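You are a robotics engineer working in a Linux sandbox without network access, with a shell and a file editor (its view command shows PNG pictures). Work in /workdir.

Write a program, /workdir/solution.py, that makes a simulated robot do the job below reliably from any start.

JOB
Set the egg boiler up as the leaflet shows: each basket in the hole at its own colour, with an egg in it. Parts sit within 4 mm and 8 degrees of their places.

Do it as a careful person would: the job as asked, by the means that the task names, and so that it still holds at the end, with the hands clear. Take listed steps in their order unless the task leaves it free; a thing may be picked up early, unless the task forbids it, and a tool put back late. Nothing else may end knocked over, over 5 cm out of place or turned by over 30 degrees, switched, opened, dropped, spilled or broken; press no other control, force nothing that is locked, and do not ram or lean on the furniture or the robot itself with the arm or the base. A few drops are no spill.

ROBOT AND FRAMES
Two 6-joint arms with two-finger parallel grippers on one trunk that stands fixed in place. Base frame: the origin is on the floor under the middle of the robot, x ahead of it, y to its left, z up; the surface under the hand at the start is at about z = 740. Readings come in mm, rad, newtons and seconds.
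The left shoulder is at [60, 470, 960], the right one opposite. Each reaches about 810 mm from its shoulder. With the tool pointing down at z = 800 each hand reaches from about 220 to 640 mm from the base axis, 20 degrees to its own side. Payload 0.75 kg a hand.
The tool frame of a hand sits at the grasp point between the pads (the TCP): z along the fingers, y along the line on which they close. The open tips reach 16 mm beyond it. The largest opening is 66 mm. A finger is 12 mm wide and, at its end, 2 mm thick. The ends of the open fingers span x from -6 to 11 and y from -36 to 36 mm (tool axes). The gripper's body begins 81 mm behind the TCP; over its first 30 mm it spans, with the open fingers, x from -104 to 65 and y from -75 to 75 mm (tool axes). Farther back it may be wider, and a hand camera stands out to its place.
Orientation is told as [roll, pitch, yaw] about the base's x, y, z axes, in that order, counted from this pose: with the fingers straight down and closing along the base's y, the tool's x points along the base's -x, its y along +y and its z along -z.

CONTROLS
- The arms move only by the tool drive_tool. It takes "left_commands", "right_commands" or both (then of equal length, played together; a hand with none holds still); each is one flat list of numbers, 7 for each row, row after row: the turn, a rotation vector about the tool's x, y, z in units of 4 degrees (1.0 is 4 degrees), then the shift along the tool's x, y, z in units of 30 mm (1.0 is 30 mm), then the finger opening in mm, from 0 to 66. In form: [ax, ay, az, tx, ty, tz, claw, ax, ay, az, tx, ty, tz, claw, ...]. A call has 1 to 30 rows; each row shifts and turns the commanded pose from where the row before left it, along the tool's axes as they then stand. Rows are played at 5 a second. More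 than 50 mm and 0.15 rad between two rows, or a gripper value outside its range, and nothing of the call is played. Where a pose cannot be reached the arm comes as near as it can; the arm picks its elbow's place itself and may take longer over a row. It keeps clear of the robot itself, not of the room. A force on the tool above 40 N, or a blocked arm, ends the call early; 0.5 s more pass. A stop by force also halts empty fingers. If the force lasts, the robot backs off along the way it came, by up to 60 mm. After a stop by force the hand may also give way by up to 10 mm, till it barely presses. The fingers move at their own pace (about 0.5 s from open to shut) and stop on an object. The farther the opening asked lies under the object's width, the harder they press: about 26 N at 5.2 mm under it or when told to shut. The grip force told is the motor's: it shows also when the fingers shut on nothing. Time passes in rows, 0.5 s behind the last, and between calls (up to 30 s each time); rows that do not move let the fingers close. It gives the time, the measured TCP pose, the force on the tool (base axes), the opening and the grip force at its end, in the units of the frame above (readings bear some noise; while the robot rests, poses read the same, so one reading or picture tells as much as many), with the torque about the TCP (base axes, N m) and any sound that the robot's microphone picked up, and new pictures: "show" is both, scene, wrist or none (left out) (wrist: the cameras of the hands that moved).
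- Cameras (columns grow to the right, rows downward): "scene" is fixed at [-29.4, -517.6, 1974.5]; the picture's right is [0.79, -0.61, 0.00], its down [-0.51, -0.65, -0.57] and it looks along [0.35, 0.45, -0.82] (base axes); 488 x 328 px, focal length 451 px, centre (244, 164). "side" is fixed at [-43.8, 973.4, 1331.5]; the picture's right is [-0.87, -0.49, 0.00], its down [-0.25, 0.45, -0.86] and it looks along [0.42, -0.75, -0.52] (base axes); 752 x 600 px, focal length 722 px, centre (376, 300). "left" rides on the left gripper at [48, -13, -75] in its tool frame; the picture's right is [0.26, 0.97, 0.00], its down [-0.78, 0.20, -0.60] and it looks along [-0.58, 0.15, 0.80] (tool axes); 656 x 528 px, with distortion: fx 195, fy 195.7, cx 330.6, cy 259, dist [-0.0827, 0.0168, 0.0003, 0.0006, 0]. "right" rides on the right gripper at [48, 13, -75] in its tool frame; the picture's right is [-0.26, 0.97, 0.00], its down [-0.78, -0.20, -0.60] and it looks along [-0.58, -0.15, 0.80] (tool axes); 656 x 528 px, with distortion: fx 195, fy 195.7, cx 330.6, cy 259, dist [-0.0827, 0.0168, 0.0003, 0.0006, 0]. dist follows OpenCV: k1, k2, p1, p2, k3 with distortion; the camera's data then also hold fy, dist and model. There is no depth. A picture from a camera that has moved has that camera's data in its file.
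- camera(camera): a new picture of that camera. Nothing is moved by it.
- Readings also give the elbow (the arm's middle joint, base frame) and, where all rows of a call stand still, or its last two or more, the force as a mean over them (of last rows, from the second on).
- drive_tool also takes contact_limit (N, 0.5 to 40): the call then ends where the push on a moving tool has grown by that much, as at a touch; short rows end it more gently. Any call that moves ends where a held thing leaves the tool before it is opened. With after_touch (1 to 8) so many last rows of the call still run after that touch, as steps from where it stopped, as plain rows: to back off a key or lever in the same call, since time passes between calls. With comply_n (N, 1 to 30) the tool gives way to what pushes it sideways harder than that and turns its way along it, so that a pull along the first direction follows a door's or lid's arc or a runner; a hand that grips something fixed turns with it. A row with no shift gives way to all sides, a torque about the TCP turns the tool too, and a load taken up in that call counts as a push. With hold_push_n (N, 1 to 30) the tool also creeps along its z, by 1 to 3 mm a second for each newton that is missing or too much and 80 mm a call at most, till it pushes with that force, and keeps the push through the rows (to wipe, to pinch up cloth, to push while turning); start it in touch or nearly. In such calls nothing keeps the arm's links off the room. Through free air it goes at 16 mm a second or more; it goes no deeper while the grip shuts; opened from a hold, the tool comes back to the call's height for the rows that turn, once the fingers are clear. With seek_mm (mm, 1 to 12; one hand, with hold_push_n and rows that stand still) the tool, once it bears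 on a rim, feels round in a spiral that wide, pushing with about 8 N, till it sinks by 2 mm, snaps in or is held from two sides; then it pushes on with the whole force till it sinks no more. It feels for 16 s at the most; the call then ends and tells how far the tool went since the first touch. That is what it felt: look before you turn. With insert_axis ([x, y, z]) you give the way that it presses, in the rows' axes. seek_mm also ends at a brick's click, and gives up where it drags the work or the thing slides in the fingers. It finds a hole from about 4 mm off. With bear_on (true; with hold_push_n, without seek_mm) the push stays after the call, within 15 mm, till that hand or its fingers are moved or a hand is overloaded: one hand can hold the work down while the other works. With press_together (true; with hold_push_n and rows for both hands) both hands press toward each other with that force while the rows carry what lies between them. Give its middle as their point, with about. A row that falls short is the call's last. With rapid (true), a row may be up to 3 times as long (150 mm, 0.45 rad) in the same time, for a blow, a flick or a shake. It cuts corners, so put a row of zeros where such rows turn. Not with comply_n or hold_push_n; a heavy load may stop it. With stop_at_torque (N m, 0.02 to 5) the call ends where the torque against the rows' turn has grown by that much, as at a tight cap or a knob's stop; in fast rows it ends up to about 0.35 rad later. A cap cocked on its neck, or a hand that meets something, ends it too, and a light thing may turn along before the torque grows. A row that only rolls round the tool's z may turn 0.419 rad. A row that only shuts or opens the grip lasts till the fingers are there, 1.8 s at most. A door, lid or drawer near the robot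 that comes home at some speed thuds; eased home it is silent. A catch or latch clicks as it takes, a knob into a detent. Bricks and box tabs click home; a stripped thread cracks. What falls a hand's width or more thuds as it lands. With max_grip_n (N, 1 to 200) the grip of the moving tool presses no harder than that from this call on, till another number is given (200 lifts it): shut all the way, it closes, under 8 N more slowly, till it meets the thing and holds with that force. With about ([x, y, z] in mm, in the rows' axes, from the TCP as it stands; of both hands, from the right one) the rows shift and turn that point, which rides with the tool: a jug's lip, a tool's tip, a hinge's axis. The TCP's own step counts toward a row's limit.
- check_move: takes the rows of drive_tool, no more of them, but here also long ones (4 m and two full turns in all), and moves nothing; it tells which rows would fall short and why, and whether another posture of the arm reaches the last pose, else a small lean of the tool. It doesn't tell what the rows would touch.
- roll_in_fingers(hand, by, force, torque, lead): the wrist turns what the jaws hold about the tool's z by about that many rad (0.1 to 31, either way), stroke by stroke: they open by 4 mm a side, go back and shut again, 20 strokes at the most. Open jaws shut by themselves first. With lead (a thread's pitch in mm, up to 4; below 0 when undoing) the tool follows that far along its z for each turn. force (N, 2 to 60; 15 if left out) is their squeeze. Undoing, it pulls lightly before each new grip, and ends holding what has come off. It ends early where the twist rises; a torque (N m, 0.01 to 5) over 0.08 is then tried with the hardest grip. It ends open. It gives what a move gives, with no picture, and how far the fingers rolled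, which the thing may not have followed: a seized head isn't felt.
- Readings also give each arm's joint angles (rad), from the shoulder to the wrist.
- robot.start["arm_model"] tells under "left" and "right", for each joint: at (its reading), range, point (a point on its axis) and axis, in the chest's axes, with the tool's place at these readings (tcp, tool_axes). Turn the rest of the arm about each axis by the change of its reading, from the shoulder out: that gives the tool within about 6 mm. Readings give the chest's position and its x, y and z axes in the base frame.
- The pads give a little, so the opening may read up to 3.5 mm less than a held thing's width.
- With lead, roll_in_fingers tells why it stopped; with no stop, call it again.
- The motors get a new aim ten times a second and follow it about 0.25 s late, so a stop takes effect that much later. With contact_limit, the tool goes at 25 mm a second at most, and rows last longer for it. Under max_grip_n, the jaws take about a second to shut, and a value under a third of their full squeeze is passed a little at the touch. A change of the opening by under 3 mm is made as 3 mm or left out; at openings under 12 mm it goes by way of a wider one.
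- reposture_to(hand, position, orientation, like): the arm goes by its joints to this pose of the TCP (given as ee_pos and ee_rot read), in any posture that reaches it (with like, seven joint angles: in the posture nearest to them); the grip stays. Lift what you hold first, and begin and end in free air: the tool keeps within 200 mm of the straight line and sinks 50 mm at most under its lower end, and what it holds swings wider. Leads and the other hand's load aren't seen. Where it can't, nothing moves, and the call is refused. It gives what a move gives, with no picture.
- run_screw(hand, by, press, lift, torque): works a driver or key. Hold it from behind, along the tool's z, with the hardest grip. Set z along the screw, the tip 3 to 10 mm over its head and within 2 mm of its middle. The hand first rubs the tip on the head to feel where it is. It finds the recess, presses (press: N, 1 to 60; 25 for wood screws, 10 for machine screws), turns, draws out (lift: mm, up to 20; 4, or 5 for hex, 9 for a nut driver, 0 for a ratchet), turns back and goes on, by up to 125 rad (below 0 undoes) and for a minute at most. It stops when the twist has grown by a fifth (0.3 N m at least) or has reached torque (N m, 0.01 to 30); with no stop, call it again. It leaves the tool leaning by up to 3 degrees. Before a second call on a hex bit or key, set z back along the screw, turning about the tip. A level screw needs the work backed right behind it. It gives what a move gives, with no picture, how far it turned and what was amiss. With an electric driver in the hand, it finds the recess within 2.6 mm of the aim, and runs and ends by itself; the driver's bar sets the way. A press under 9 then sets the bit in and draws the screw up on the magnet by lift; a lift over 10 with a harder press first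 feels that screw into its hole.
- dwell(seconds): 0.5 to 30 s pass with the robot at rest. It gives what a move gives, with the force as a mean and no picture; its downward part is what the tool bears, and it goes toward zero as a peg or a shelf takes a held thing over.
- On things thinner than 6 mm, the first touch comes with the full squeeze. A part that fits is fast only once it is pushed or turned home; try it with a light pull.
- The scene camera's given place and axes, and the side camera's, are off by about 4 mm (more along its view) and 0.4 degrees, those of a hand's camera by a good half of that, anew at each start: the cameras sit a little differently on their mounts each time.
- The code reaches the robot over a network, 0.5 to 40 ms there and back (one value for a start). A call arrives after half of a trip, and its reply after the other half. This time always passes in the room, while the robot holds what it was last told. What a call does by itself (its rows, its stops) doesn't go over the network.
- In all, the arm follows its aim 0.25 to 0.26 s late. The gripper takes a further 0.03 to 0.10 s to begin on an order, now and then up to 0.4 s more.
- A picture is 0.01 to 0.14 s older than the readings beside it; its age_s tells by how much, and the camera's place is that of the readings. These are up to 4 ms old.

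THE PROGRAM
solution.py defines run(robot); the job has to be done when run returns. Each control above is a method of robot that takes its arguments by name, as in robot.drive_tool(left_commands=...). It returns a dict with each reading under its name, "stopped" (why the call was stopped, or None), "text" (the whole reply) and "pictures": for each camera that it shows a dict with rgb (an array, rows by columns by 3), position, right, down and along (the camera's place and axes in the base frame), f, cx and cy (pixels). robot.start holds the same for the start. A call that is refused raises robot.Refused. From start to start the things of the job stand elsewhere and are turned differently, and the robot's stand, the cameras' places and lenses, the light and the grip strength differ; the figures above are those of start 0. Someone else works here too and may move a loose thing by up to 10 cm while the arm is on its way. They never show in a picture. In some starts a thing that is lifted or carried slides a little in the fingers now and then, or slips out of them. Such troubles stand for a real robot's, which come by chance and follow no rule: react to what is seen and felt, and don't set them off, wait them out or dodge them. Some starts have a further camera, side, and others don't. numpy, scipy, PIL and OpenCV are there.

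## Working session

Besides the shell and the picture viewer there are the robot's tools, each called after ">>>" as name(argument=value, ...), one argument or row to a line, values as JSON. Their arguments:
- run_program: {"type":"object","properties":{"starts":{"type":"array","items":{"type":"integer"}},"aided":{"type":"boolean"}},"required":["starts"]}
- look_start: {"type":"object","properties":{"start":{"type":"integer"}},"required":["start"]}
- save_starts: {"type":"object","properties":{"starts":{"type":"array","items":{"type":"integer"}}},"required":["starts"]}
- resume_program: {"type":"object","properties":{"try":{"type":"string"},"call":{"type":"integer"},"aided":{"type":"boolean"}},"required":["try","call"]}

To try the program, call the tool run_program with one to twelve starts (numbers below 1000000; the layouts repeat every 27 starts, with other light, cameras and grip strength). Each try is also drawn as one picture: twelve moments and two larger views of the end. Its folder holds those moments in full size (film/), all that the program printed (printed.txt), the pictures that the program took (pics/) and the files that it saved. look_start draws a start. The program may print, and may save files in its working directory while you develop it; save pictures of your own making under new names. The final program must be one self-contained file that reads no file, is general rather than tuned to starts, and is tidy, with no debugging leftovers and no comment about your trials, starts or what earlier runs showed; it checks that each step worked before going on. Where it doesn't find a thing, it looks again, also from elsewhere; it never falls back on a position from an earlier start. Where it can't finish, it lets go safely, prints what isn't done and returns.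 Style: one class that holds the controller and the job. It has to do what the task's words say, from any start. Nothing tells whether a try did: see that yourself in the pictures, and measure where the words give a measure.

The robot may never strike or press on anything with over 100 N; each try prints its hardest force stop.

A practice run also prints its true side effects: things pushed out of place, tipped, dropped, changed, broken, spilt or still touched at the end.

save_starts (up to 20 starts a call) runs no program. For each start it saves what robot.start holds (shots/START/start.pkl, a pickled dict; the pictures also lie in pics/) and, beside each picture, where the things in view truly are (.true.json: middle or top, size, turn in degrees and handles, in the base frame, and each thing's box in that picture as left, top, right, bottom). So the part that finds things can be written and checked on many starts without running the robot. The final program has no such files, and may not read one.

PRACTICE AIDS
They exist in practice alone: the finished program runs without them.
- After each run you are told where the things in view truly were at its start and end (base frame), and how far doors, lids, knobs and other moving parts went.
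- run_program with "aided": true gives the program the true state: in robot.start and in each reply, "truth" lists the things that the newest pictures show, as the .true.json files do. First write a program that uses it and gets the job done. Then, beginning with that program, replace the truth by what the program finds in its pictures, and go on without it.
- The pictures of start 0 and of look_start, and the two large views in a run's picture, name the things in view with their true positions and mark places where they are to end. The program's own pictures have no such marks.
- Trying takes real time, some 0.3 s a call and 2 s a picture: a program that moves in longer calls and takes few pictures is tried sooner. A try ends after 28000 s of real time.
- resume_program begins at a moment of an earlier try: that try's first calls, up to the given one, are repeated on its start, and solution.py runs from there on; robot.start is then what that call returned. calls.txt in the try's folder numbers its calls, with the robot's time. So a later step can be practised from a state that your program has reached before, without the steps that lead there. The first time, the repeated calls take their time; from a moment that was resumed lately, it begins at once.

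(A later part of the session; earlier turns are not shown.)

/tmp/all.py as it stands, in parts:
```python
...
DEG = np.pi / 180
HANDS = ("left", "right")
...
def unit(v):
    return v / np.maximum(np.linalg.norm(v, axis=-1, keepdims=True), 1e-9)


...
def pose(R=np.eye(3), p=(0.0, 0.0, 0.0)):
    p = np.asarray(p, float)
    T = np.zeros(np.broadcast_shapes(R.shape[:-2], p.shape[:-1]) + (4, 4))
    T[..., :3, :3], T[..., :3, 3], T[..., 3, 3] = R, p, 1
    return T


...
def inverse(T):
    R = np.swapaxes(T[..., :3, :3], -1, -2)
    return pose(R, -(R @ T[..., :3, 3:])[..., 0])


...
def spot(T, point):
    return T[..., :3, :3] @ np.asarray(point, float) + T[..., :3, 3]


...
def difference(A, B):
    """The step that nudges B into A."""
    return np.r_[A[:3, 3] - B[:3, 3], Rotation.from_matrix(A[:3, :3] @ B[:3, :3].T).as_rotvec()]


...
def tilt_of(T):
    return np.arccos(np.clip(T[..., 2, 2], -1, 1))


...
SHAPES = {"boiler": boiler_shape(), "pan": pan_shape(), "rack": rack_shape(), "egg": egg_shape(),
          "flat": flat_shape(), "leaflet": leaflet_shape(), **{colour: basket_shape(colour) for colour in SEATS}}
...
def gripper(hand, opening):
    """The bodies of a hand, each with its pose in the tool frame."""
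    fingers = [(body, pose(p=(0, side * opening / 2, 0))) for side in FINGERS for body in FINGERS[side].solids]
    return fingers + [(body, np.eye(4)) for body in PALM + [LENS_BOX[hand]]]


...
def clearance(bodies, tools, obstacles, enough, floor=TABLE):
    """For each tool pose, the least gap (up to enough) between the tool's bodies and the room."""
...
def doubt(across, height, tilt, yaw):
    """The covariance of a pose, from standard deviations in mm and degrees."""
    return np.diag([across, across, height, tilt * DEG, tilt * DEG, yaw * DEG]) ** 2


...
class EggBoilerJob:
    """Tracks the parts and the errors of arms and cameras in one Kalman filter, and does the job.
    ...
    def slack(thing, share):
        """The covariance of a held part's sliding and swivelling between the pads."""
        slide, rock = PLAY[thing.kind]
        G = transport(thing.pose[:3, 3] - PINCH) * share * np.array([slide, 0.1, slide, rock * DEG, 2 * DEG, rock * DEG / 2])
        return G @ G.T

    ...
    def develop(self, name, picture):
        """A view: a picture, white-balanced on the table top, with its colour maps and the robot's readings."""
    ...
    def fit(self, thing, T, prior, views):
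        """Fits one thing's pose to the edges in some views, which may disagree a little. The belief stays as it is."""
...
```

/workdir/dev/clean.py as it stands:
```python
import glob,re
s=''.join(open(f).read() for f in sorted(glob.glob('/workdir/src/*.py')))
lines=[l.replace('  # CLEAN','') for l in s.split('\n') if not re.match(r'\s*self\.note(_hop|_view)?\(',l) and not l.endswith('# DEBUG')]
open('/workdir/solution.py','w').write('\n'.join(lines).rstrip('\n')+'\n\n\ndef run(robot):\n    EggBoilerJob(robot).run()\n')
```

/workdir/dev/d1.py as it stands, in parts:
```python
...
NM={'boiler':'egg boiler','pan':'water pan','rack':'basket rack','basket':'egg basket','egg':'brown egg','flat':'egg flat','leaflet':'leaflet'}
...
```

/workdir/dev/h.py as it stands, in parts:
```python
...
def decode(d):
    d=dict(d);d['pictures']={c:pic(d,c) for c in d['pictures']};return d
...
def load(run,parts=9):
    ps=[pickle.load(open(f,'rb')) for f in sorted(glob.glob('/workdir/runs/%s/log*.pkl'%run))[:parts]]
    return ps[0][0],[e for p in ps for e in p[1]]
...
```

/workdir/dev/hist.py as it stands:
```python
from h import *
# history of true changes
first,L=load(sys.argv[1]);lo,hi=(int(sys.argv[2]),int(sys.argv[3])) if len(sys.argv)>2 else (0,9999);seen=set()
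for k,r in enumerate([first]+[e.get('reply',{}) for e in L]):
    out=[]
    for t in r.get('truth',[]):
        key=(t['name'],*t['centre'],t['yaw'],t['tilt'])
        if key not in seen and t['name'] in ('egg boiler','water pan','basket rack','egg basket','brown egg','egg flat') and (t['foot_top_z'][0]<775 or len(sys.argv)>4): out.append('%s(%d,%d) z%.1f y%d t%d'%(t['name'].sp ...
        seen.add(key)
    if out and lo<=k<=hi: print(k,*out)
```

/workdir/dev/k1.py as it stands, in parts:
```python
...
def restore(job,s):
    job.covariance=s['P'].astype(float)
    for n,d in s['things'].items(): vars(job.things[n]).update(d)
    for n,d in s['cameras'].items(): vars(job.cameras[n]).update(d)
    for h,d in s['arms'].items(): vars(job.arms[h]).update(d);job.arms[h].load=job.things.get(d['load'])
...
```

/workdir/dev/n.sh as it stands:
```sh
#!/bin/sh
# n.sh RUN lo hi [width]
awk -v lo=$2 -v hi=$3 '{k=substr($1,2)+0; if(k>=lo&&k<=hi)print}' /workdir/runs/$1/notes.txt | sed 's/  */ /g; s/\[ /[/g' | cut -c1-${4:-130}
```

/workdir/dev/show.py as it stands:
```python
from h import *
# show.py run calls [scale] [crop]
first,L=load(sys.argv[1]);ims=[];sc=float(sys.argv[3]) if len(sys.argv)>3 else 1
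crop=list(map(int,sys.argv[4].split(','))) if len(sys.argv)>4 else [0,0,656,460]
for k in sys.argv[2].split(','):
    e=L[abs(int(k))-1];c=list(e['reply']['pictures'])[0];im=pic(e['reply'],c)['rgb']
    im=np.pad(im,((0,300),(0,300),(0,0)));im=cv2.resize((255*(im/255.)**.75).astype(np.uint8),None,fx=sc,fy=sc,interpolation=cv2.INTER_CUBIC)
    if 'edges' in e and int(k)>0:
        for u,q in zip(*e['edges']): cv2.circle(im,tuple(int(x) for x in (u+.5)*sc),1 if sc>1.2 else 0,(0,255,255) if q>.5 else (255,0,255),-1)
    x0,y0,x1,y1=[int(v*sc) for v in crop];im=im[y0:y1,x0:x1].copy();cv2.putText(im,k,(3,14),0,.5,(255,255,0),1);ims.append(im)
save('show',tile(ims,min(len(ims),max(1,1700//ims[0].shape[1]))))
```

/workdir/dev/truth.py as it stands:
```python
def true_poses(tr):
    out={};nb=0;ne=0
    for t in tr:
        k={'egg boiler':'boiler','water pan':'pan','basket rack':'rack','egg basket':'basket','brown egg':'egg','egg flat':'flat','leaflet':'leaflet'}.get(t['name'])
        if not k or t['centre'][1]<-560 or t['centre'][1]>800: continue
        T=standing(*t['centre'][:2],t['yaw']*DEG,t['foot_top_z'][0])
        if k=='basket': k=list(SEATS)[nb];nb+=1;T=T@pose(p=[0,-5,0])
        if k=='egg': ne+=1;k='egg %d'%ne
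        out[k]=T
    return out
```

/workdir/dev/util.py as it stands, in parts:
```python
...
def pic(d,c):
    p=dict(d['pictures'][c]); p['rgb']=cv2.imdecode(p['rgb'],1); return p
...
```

```bash
cd /workdir; dev/n.sh 019_start166 926 1401 150 | grep "route\|width\|place\|bottom\|SETB\|slid" | cut -c1-130; dev/n.sh 019_start166 986 997 170
```

```text
[926 1269] route egg 1 purple left 10.11 43 [157.6 28. 0.1 0. ]
[938 1298] bottom [-1. -0.2 -0.6] -0.41 [-0.4 -0. -3.1] [-1.2, 0.6, 1.9]
[939 1300] width 40.90 8.20 [-1.3 0.3 -2. 0. 0.2 0. ]
[940 1300] slid egg 1 0.56 0.59 0.18 0.33 [1.2 -0.3 -1.4 -0.2 4.6 0.4]
[945 1305] place 13.23 None [300. 200. 740.] slide 0.00
[959 1318] bottom [1. -2.3 0.7] -0.09 [-4. 3.6 -6.3] [-1.8, -0.3, 11.6]
[966 1325] route egg 1 purple left 10.24 43 [203.3 27.6 0.2 0. ]
[976 1345] bottom [0.7 -1. -0.2] -0.26 [1.2 -1.3 -0.7] [-0.4, 0.6, 2.5]
[977 1347] width 40.50 8.40 [0.1 -1.5 -0.4 1.2 0.7 0.4]
[983 1352] place 11.80 purple [0. 0. 4.] slide 15.43
[985 1357] slid egg 1 0.65 0.80 0.40 0.53 [1.7 -0. 0.9 0.4 8.9 1.2]
[997 1368] bottom [2.6 -1.2 15.4] 12.67 [-2.5 0.7 -9.3] [-8.3, 7.1, 8.5]
[997 1368] SETBACK it does not go in
[1002 1374] slid egg 1 0.70 0.76 0.28 0.43 [0.4 -1.1 -0.3 2.1 0.7 -1. ]
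[1009 1392] route egg 1 purple left 9.95 43 [421.7 359.8 28. 0. ]
[1009 1392] place 13.64 None [380. 300. 740.] slide 0.00
[1012 1412] slid egg 1 0.64 0.67 0.26 0.33 [0.4 1.4 -1.7 -2.9 -1.5 0. ]
[1025 1423] bottom [0.2 -0.3 0.2] 0.31 [-0.7 1.9 -6.6] [-5.5, 2.2, 12.9]
[1032 1429] SETBACK egg 1 does not show as expected
[1043 1450] route egg 2 purple right 13.54 43 [371.3 27.8 0.1 0. ]
[1055 1476] bottom [-0.1 0.1 1. ] 0.64 [-0.4 1.5 -2.9] [-1.7, -0.6, 1.4]
[1056 1478] width 41.20 9.50 [-0.6 0.3 -1.2 -0.3 -0. -1. ]
[1057 1478] slid egg 2 0.31 0.78 0.07 0.44 [-1.3 -2.6 1.1 -0.4 -4. -0.3]
[1062 1484] place 13.11 None [310. -30. 740.] slide 0.00
[1074 1497] bottom [-0.1 0.8 -1.3] -0.15 [-1.4 -1.2 -3.1] [-0.9, 0.4, 4.6]
[1081 1504] route egg 2 purple left 10.36 43 [155.3 28.2 0.1 0. ]
[1093 1532] bottom [-0.4 0.8 -1.7] -1.65 [0.5 -1.2 -1.8] [-0.9, 0.1, 1.4]
[1094 1534] width 41.10 8.90 [-1. -0.4 -1.2 0.8 0.8 0.5]
[1095 1534] slid egg 2 0.55 0.59 0.30 0.38 [3.8 -1. -2.7 1.6 10.4 -0.5]
[1100 1539] place 13.59 None [300. 210. 740.] slide 0.00
[1113 1551] slid egg 2 0.56 0.60 0.20 0.30 [1.3 0.6 -5.3 -0.9 10.3 1.2]
[1113 1551] SETBACK the place has changed
[1117 1556] route egg 2 purple left 10.26 43 [212.1 21.7 9.7 0. ]
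[1117 1556] place 14.08 None [300. 210. 740.] slide 0.00
[1130 1577] bottom [0.4 -1.3 0.6] 0.70 [-1.7 1. -4.9] [-3.3, 1.9, 13.9]
[1137 1584] SETBACK egg 2 does not show as expected
[1144 1601] route egg 2 purple left 14.83 43 [211.3 3.1 97.5 0. ]
[1154 1629] bottom [0.1 -0.4 0.1] 0.02 [-0.8 -0.2 -0.9] [-3.3, 0.8, 2.4]
[1155 1632] width 39.50 9.60 [0.6 0.9 -0.4 0.2 1. -1. ]
[1161 1637] place 9.15 purple [0. 0. 4.] slide 10.02
[1163 1643] slid egg 2 0.64 0.74 0.20 0.39 [0.7 -0.8 -0.5 1.8 7.2 1.8]
[1174 1654] bottom [2.7 6.4 13.9] 7.03 [-0.1 2.4 -7.3] [-4.0, 3.4, 9.6]
[1174 1654] SETBACK it does not go in
[1178 1660] route egg 2 purple left 11.52 43 [7.7 105.9 1.6 0. ]
[1178 1660] place 14.41 None [300. 200. 740.] slide 0.00
[1191 1684] slid egg 2 0.46 0.58 0.16 0.31 [-3.3 -2.2 0.6 4.2 -6. -3. ]
[1191 1684] bottom [-0.6 -0.6 1.5] 0.06 [0.1 2.3 -5.7] [-2.4, 4.7, 12.4]
[1198 1690] SETBACK egg 2 does not show as expected
[1205 1708] route egg 2 purple left 15.52 43 [244.8 1.7 100.1 0. ]
[1215 1736] bottom [-1. 0.8 0.7] 0.45 [-1. 0.8 -0.4] [-3.6, 1.7, 2.1]
[1216 1738] width 41.20 8.40 [-0.6 -1. -0.8 0.7 -0.3 0.2]
[1222 1743] place 14.16 None [300. 200. 740.] slide 0.00
[1234 1757] bottom [-0.6 -0.1 -0.3] 1.89 [-0.2 0.8 -3.1] [-3.6, 3.3, 8.3]
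[1241 1763] route egg 1 purple left 13.61 43 [247.5 3.7 95.5 0. ]
[1252 1791] bottom [3.3 -2.1 4.1] 9.23 [-3.5 2.1 -5.7] [-11.3, -1.6, 23.2]
[1253 1792] width 45.20 0.00 [-3.7 3.2 2. 0.1 1.2 1.4]
[1254 1792] slid egg 1 0.75 0.82 0.34 0.60 [3. 0.5 -3.1 -1.1 9.7 -2. ]
[1259 1798] place 14.09 None [530. 220. 740.] slide 0.00
[1271 1811] bottom [-0.7 0.3 -0. ] 0.66 [0.1 2.3 -2.8] [-4.9, 1.3, 3.2]
[1278 1817] route yellow rack left 0.50 12 [1.5 0. 0.4 6.1]
[1289 1831] bottom [-0.2 0. -0.3] -0.40 [0.6 1.2 -5.8] [0.4, -0.9, 2.2]
[1290 1832] width 11.00 32.90 [-0.1 0.2 -1.1 0.5 0.1 1. ]
[1291 1832] slid yellow 0.67 0.74 0.27 0.35 [-3.7 -0.7 2.6 0.8 -2.1 0.1]
[1291 1832] place 0.24 boiler [0. 34. 24.] slide 0.00
[1297 1838] bottom [-0.5 -1.2 1.6] 7.10 [1.6 2.5 -4.8] [-1.0, -1.3, 2.4]
[1304 1844] route yellow rack left 0.47 12 [1.2 0.4 0.9 6.1]
[1315 1854] bottom [0.4 0.3 0.1] 0.12 [-0.4 1.1 -5.8] [0.9, 0.0, 1.3]
[1316 1855] width 11.10 32.70 [-0. 0.4 -1.1 0.6 0.3 -2.5]
[1317 1855] place 0.24 boiler [0. 34. 24.] slide 0.00
[1323 1860] bottom [-0.8 0.3 -0.2] 0.13 [0.4 0.2 -4.8] [-3.0, 2.8, 2.8]
[1330 1866] route egg 4 purple left 10.25 43 [142.1 27.5 1. 0. ]
[1340 1887] bottom [-0.5 -0.8 -1.2] -1.08 [-1. 0.2 -2.6] [-0.5, 0.3, 1.7]
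[1341 1890] width 40.00 8.10 [-0.8 -0.3 -2.6 1. 1. 0.8]
[1347 1895] place 6.82 purple [0. 0. 4.] slide 7.50
[1349 1899] slid egg 4 0.62 0.74 0.37 0.45 [1.9 1.2 1.7 -2.8 9.1 1.1]
[1361 1912] slid egg 4 0.52 0.56 0.12 0.22 [3.9 -1.8 -3.5 2.8 8. -0.3]
[1361 1912] SETBACK the place has changed
[1366 1918] slid egg 4 0.71 0.75 0.28 0.48 [-1.4 1.6 2.1 -2.7 0. -0.5]
[1373 1936] route egg 4 purple left 10.09 43 [420.1 352.3 28.9 0. ]
[1373 1936] place 13.63 None [430. 210. 740.] slide 0.00
[1376 1954] slid egg 4 0.50 0.63 0.12 0.34 [-0.9 -0.9 -0.8 2.8 -9.1 -0.7]
[1388 1965] bottom [1.1 0. 0. ] 0.32 [-1. 3.3 -7.8] [-3.2, 3.2, 14.0]
[1395 1971] SETBACK egg 4 does not show as expected
[987 1360] look left pan:28/0.63 rack:59/0.66 gree:24/0.55 purp:52/0.84 egg1:39/0.72 egg2:17/0.72 egg5:30/0.67 flat:126/0.66 whit:30/0.56
[989 1362] look left pan:27/0.62 rack:44/0.60 gree:27/0.48 purp:23/0.84 egg1:39/0.72 egg5:37/0.57 flat:82/0.66 whit:26/0.50
[991 1364] look left pan:14/0.69 rack:54/0.49 gree:28/0.33 purp:22/0.82 egg1:19/0.66 egg5:38/0.55 flat:4/0.75
[992 1365] hop l z801 err [-1. -1.3 0.7] [-1. -0.2 0.9] trim [-1.6 -1.1 -4.7]
[993 1366] hop l z795 err [-0.5 0. -0.1] [-0.7 -0.7 0.7] trim [-1.4 0.8 -5.2]
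[994 1366] look left pan:9/0.52 rack:49/0.61 yell:8/0.85 gree:22/0.26 purp:19/0.66 egg1:10/0.67 egg5:37/0.58
[995 1367] hop l z790 err [0.7 0.1 4.5] [-1. -1.5 0.8] trim [-1.4 0.8 -5. ]
[996 1368] hop l z788 err [3.5 -2.2 8.2] [-1.5 -2.6 0.2] trim [-2.5 0.7 -9.3]
[997 1368] look left pan:8/0.53 rack:46/0.59 gree:17/0.14 purp:21/0.68 egg1:13/0.62 egg5:37/0.58
[997 1368] bottom [2.6 -1.2 15.4] 12.67 [-2.5 0.7 -9.3] [-8.3, 7.1, 8.5]
[997 1368] SETBACK it does not go in
```

```bash
cd /workdir && export OMP_NUM_THREADS=1 OPENBLAS_NUM_THREADS=1 && cat > dev/cl.py <<'E'
from h import *
from k1 import restore
# cl.py RUN_start calls hand: nearest pairs hand/room by belief
ks=list(map(int,sys.argv[2].split(',')));h=sys.argv[3] if len(sys.argv)>3 else 'left'
f,L=load(sys.argv[1],max(ks)//250+1);names=['tip-','root-','tip+','root+','palm','neck','lever','lens']
for k in ks:
    e=L[k-1];T=e['tools'][h];w=[x for x in L[:k] if x['call']!='camera'][-1]['reply'][h+'_gripper_width'];out=[]
    for n,P in e['belief'].items():
        if n==e['before']['arms'][h]['load']: continue
        for nm,b in zip(names,gripper(h,w)):
            out.append((clearance([b],T[None],[(x,P) for x in SHAPES[n.split()[0]].bulk],60,0)[0],nm,n))
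    print(k,'tcp',T[:3,3].round(),'lean %.0f'%(180-tilt_of(T)/DEG),'x.z %.2f y.z %.2f'%(T[2,0],T[2,1]),' '.join('%s/%s %.0f'%(a,b,g) for g,a,b in sorted(out)[:5]))
    for c in sys.argv[4:]: print('   ',c,'tab top in tool',spot(inverse(T)@e['belief'][c],(0,29,102)).round())
E
python3 dev/cl.py 019_start166 987,989,991,994,997,1169,1174,1355,1361 left green; python3 dev/hist.py 019_start166 984 998 a | cut -c1-200;  python3 dev/show.py 019_start166 985,991,997 0.85
```

```text
987 tcp [577.  16. 900.] lean 48 x.z -0.74 y.z -0.07 tip-/purple 20 tip-/white 25 tip+/purple 32 lens/yellow 35 tip+/green 36
    green tab top in tool [ 56.  74. -18.]
989 tcp [580.  18. 873.] lean 49 x.z -0.75 y.z -0.07 tip-/purple 7 lens/yellow 13 root+/green 16 tip+/green 17 tip-/white 19
    green tab top in tool [ 36.  70. -36.]
991 tcp [578.  18. 848.] lean 48 x.z -0.74 y.z -0.07 root-/rack 5 tip-/purple 8 tip-/rack 8 tip+/green 9 root+/green 10
    green tab top in tool [ 15.  70. -51.]
994 tcp [580.  15. 837.] lean 49 x.z -0.75 y.z -0.07 root-/rack -1 lens/rack 5 tip-/white 8 tip-/purple 8 palm/green 9
    green tab top in tool [  9.  71. -62.]
997 tcp [584.  13. 837.] lean 51 x.z -0.77 y.z -0.06 root-/rack -2 lens/rack 2 tip-/purple 6 palm/green 7 root-/white 8
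    green tab top in tool [ 10.  69. -64.]
1169 tcp [577.  20. 847.] lean 53 x.z -0.79 y.z -0.10 root-/rack 0 palm/yellow 6 root+/yellow 7 tip-/rack 8 tip-/purple 9
    green tab top in tool [  0.  73. -44.]
1174 tcp [579.  22. 836.] lean 54 x.z -0.80 y.z -0.08 root-/rack -5 palm/yellow -3 root+/yellow 2 lens/rack 7 tip+/egg 5 8
    green tab top in tool [ -8.  72. -50.]
1355 tcp [583.  22. 859.] lean 42 x.z -0.66 y.z -0.13 root+/green 6 tip+/green 8 lens/yellow 8 tip-/purple 11 tip-/rack 16
    green tab top in tool [ 28.  63. -44.]
1361 tcp [582.  13. 833.] lean 43 x.z -0.67 y.z -0.13 root-/rack -3 palm/green 3 lens/rack 6 root+/green 6 lens/yellow 7
    green tab top in tool [ 14.  65. -69.]
984 egg(590,10) z882.0 y-119 t4
985 egg(590,10) z882.0 y-119 t4
986 egg(583,13) z855.0 y-116 t13
988 egg(586,15) z829.0 y-115 t13
990 egg(583,15) z803.0 y-114 t13
992 egg(585,11) z797.0 y-115 t14
993 egg(586,11) z791.0 y-115 t14
995 basket(586,82) z764.0 y3 t0 egg(588,12) z789.0 y-114 t15 egg(587,76) z768.0 y155 t0
996 basket(521,78) z764.0 y8 t0 basket(587,81) z764.0 y2 t1 basket(528,1) z764.0 y-175 t0 basket(590,4) z764.0 y-176 t0 egg(590,10) z791.0 y-115 t16 egg(587,75) z768.0 y154 t1 egg(463,1) z768.0 y73 t0
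998 egg(590,12) z790.0 y-115 t15
```

View /workdir/v/show.png

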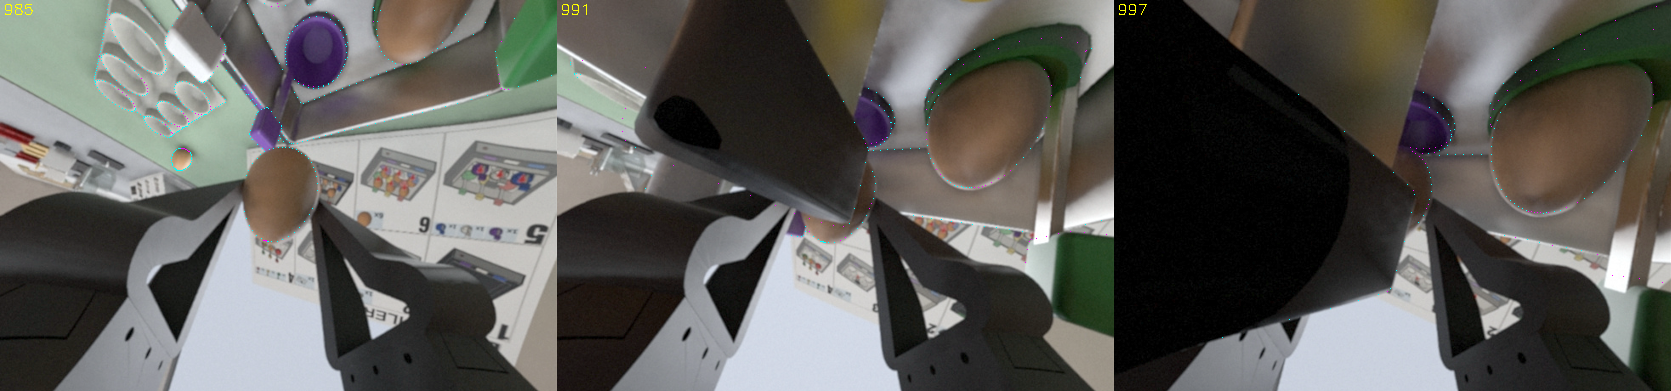

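```bash
cd /workdir && export OMP_NUM_THREADS=1 OPENBLAS_NUM_THREADS=1 && cat > dev/sw.py <<'E'
from h import *
from d1 import NM
# held parts at release: true tilt, believed tilt, tilt if rigid in the hand
res={}
for run in sorted(glob.glob('/workdir/runs/%s_start*'%sys.argv[1])):
    run=os.path.basename(run)
    if not glob.glob('/workdir/runs/%s/log0.pkl'%run): continue
    f,L=load(run);first={};last={}
    for k,e in enumerate(L):
        if e['call']!='camera' or 'tools' not in e: continue
        for h in HANDS:
            n=e['before']['arms'][h]['load']
            if n:
                first.setdefault(h,e['before']['things'][n]['pose']);last[h]=(k,e,n)
            elif h in first:
                P=first.pop(h);k1,e1,n=last[h];B=e1['belief'][n];R=e1['tools'][h]@P;kind=e1['before']['things'][n]['kind']
                c=(0,0,28) if kind=='egg' else (0,5,51) if kind=='basket' else (0,0,40)
                xs=[t for t in e1['reply']['truth'] if t['name']==NM[kind]]
                if not xs: continue
                x=min(xs,key=lambda t:np.linalg.norm(t['centre']-spot(B,c)))
                if tilt_of(B)<1: res.setdefault(kind,[]).append((x['tilt'],tilt_of(B)/DEG,tilt_of(R)/DEG,np.linalg.norm(difference(B,R)[3:])/DEG,np.linalg.norm(spot(B-R,c)),int(run[-3:]),k1+1))
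for kind,r in res.items():
    r=np.array(r);print(kind,len(r),'true tilt mean %.1f max %.0f'%(r[:,0].mean(),r[:,0].max()),'rms believed %.1f rigid %.1f'%tuple(np.sqrt(((r[:,1:3]-r[:,:1])**2).mean(0))))
    for x in r[(r[:,3]>5)|(r[:,0]>6)]: print('   true %.0f bel %.1f rigid %.1f turn %.1f shift %.1f  %d@%d'%tuple(x))
E
python3 dev/sw.py 019
```

```text
pan 12 true tilt mean 0.8 max 1 rms believed 0.6 rigid 5.8
   true 0 bel 1.1 rigid 5.6 turn 6.9 shift 9.2  165@53
   true 0 bel 1.3 rigid 16.7 turn 17.8 shift 10.2  166@64
   true 1 bel 0.9 rigid 4.8 turn 5.7 shift 7.1  169@51
rack 12 true tilt mean 0.0 max 0 rms believed 0.2 rigid 6.3
   true 0 bel 0.0 rigid 21.6 turn 21.5 shift 20.2  173@138
basket 90 true tilt mean 0.9 max 5 rms believed 1.0 rigid 0.6
   true 5 bel 0.6 rigid 6.0 turn 5.4 shift 3.1  169@207
egg 143 true tilt mean 2.4 max 18 rms believed 2.8 rigid 2.2
   true 2 bel 1.8 rigid 4.4 turn 5.7 shift 1.1  162@582
   true 4 bel 6.8 rigid 4.5 turn 11.3 shift 4.0  163@788
   true 1 bel 1.3 rigid 10.5 turn 11.6 shift 2.8  163@985
   true 0 bel 9.6 rigid 0.3 turn 9.8 shift 1.4  164@375
   true 6 bel 0.3 rigid 6.4 turn 6.6 shift 1.3  164@574
   true 2 bel 2.1 rigid 3.9 turn 6.1 shift 0.2  164@758
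   true 7 bel 1.1 rigid 0.8 turn 0.5 shift 0.7  166@660
   true 2 bel 5.2 rigid 0.3 turn 5.6 shift 3.3  166@694
   true 2 bel 0.5 rigid 4.5 turn 7.7 shift 3.3  166@750
   true 7 bel 4.0 rigid 7.0 turn 5.8 shift 2.5  166@802
   true 2 bel 0.3 rigid 5.8 turn 6.5 shift 3.1  166@840
   true 3 bel 0.3 rigid 4.7 turn 5.0 shift 3.1  166@919
   true 3 bel 2.2 rigid 7.9 turn 10.1 shift 2.4  166@959
   true 13 bel 0.6 rigid 11.9 turn 11.5 shift 1.3  166@1025
   true 18 bel 2.4 rigid 20.7 turn 18.5 shift 3.9  166@1130
   true 18 bel 8.2 rigid 6.2 turn 5.3 shift 3.2  166@1191
   true 7 bel 0.8 rigid 8.6 turn 8.3 shift 0.8  166@1271
   true 13 bel 1.3 rigid 9.7 turn 8.5 shift 0.5  166@1388
   true 1 bel 1.8 rigid 3.4 turn 5.0 shift 3.7  169@401
   true 4 bel 2.5 rigid 5.8 turn 5.4 shift 3.3  169@445
   true 0 bel 0.7 rigid 8.7 turn 9.0 shift 3.8  169@726
   true 2 bel 0.4 rigid 6.7 turn 6.6 shift 3.5  169@797
   true 1 bel 0.6 rigid 5.8 turn 6.2 shift 3.4  169@882
   true 3 bel 0.2 rigid 4.7 turn 5.1 shift 3.4  169@926
   true 0 bel 0.9 rigid 3.9 turn 5.0 shift 3.3  169@969
   true 5 bel 0.8 rigid 5.3 turn 5.5 shift 3.3  169@1100
   true 1 bel 0.7 rigid 5.1 turn 5.7 shift 2.9  169@1138
   true 9 bel 7.5 rigid 4.3 turn 11.4 shift 9.3  169@1181
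   true 4 bel 1.3 rigid 3.5 turn 5.2 shift 6.4  169@1361
   true 2 bel 6.0 rigid 1.3 turn 7.2 shift 1.7  170@717
   true 0 bel 1.8 rigid 4.1 turn 5.9 shift 1.0  172@673
   true 0 bel 2.7 rigid 2.6 turn 5.3 shift 1.3  173@537
   true 9 bel 8.9 rigid 4.3 turn 12.2 shift 3.6  173@868
```

```bash
cd /workdir && export OMP_NUM_THREADS=1 OPENBLAS_NUM_THREADS=1 && cat > dev/sw2.py <<'E'
from h import *
from k1 import restore
import re
np.set_printoptions(precision=1)
for st in (166,163,173,164,170):
    run='019_start%d'%st;f,L=load(run);job=EggBoilerJob(Record(start=decode(f)))
    for l in open('/workdir/runs/%s/notes.txt'%run):
        if ' slid egg' not in l: continue
        k=int(l[1:].split()[0]);d=np.array(l.split('[')[2].strip(']\n').split(),float)
        if np.linalg.norm(d[3:])<4: continue
        e=L[k-1];h=e['args']['camera']
        if st==166 and h=='right': continue
        restore(job,e['before']);job.reading=[x for x in L[:k] if x['call']!='camera'][-1]['reply'];v=job.develop(h,pic(e['reply'],h));t=job.arms[h].load
        x=min([t for t in e['reply']['truth'] if t['name']=='brown egg'],key=lambda x:np.linalg.norm(x['centre']-v.tools[h][:3,3]))
        out=[]
        for P in (job.slack(t,.7),doubt(4,4,.2,.2),job.slack(t,4)+doubt(1,0,0,0)):
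            F=job.fit(t,t.pose,P,[v]);out.append('%.2f/%.2f t%.0f'%(F.match,F.closeness,tilt_of(v.tools[h]@F.pose)/DEG)+str(spot(F.pose-t.pose,(0,0,28))))
        sight=unit(spot(t.pose,(0,0,28))-job.cameras[h].pose[:3,3])
        print(st,k,'true t',x['tilt'],'sight %.0f'%(np.arccos(-sight@t.pose[:3,2])/DEG),*out)
E
python3 dev/sw2.py
```

```text
166 783 true t 4 sight 49 0.58/0.28 t2[-0. -0. -0.] 0.62/0.24 t2[-1.  -0.8  2.8] 0.70/0.35 t10[-1.8 -0.4  4.3]
166 789 true t 16 sight 61 0.62/0.27 t3[0.2 0.1 0.2] 0.62/0.28 t3[-0.   0.5  0.2] 0.66/0.38 t2[-0.1  0.5  0.6]
166 940 true t 1 sight 64 0.59/0.21 t0[-1.2 -0.1  0.5] 0.62/0.35 t0[-0.9 -0.6  0.1] 0.63/0.38 t1[-1.  -0.5  0.1]
166 985 true t 4 sight 66 0.66/0.39 t1[-0.   0.   0.8] 0.76/0.37 t1[-0.7 -0.3  2.9] 0.78/0.46 t7[-1.3 -0.3  3.7]
166 1095 true t 1 sight 64 0.55/0.30 t1[ 0.2 -0.1  0.1] 0.60/0.36 t0[-0.1 -0.4  0.3] 0.60/0.37 t6[ 0.3 -0.3  0.1]
166 1113 true t 11 sight 75 0.56/0.20 t1[-1.5 -0.  -1.6] 0.56/0.22 t1[-1.4 -0.3 -1.9] 0.59/0.28 t3[-1.5 -0.2 -1.8]
166 1163 true t 4 sight 71 0.63/0.22 t2[-0.6 -0.1  1.3] 0.68/0.31 t1[-1.  -0.9  1.7] 0.75/0.39 t2[-1.1 -0.9  1.9]
166 1191 true t 18 sight 77 0.47/0.15 t2[-1.6  0.  -0.6] 0.51/0.18 t1[-0.5  0.8 -2.9] 0.58/0.31 t6[-1.4  0.4 -1.9]
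166 1254 true t 97 sight 70 0.75/0.36 t96[ 0.6  0.2 -0.5] 0.80/0.48 t96[ 0.5  0.8 -0.3] 0.81/0.54 t103[-0.1  0.9  0.2]
166 1349 true t 5 sight 59 0.61/0.37 t3[-0.1  0.   0.6] 0.71/0.24 t2[-0.7 -0.4  3.3] 0.73/0.44 t6[-1.4 -0.2  4.4]
166 1361 true t 13 sight 68 0.52/0.10 t0[ 0.9 -0.   0.1] 0.54/0.16 t1[ 1.8 -1.  -2. ] 0.55/0.17 t3[ 1.4 -0.7 -1.1]
166 1376 true t 20 sight 76 0.53/0.10 t1[-0.8  0.1 -0.6] 0.65/0.28 t1[-0.1  1.2 -2. ] 0.65/0.29 t5[ 0.3  1.2 -2.2]
163 538 true t 3 sight 17 0.64/0.33 t1[-0.3  0.  -0.6] 0.63/0.30 t0[-0.2  0.  -0.9] 0.71/0.43 t8[-0.6  0.1  0.1]
163 774 true t 0 sight 21 0.69/0.33 t2[ 0.  -0.  -0.4] 0.69/0.32 t1[ 0.3 -0.2 -0.7] 0.70/0.39 t4[-0.2  0.1 -0. ]
163 788 true t 4 sight 24 0.65/0.25 t1[-0.  -0.   0.1] 0.67/0.27 t1[-0.5 -0.3  0.6] 0.69/0.29 t2[-0.6 -0.3  0.8]
163 965 true t 0 sight 13 0.67/0.24 t11[ 0.5 -0.   0.2] 0.62/0.26 t12[ 3.4 -1.6 -3.4] 0.70/0.41 t5[ 1.9 -0.7  0.2]
163 970 true t 0 sight 25 0.48/0.19 t5[-0.1  0.  -0.2] 0.65/0.30 t5[-2.9  1.1  2.5] 0.69/0.38 t1[-2.4  0.8  1.6]
173 863 true t 2 sight 23 0.67/0.41 t1[ 0.2 -0.  -0. ] 0.64/0.28 t1[ 3.9 -1.5 -3.9] 0.73/0.47 t11[ 2.6 -0.6 -0.9]
164 375 true t 0 sight 28 0.78/0.50 t0[-0.3  0.   0.6] 0.76/0.39 t0[ 1.9  1.  -1.6] 0.83/0.68 t9[0.8 0.5 0.9]
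164 563 true t 1 sight 59 0.75/0.38 t2[ 0.5  0.  -0.2] 0.75/0.36 t1[ 0.7  0.1 -0.6] 0.77/0.43 t7[ 0.  -0.1  0.3]
170 717 true t 2 sight 21 0.66/0.43 t1[ 0.1 -0.   0. ] 0.71/0.43 t1[ 2.2 -0.5 -2.1] 0.73/0.57 t5[ 1.8 -0.4 -1.1]
```

```bash
cd /workdir && wc -l src/*.py && cat build.sh && ls runs | tail -20
```

```text
  159 src/10_geometry.py
  186 src/20_shapes.py
   62 src/25_grasps.py
  191 src/30_image.py
  336 src/50_belief.py
  229 src/55_find.py
  106 src/60_motion.py
  133 src/70_plan.py
  299 src/80_job.py
 1701 total
#!/bin/sh
# debug build; ./build.sh clean makes the final program
cd /workdir
if [ "$1" = clean ]; then python3 dev/clean.py; else cat src/*.py dev/debug.py $1 | grep -v '# CLEAN$' > solution.py; fi
python3 -m py_compile solution.py
017_start128
018_start121
019_start162
019_start163
019_start164
019_start165
019_start166
019_start167
019_start168
019_start169
019_start170
019_start171
019_start172
019_start173
020_start121
020_start122
020_start166
020_start169
020_start171
020_start172
```

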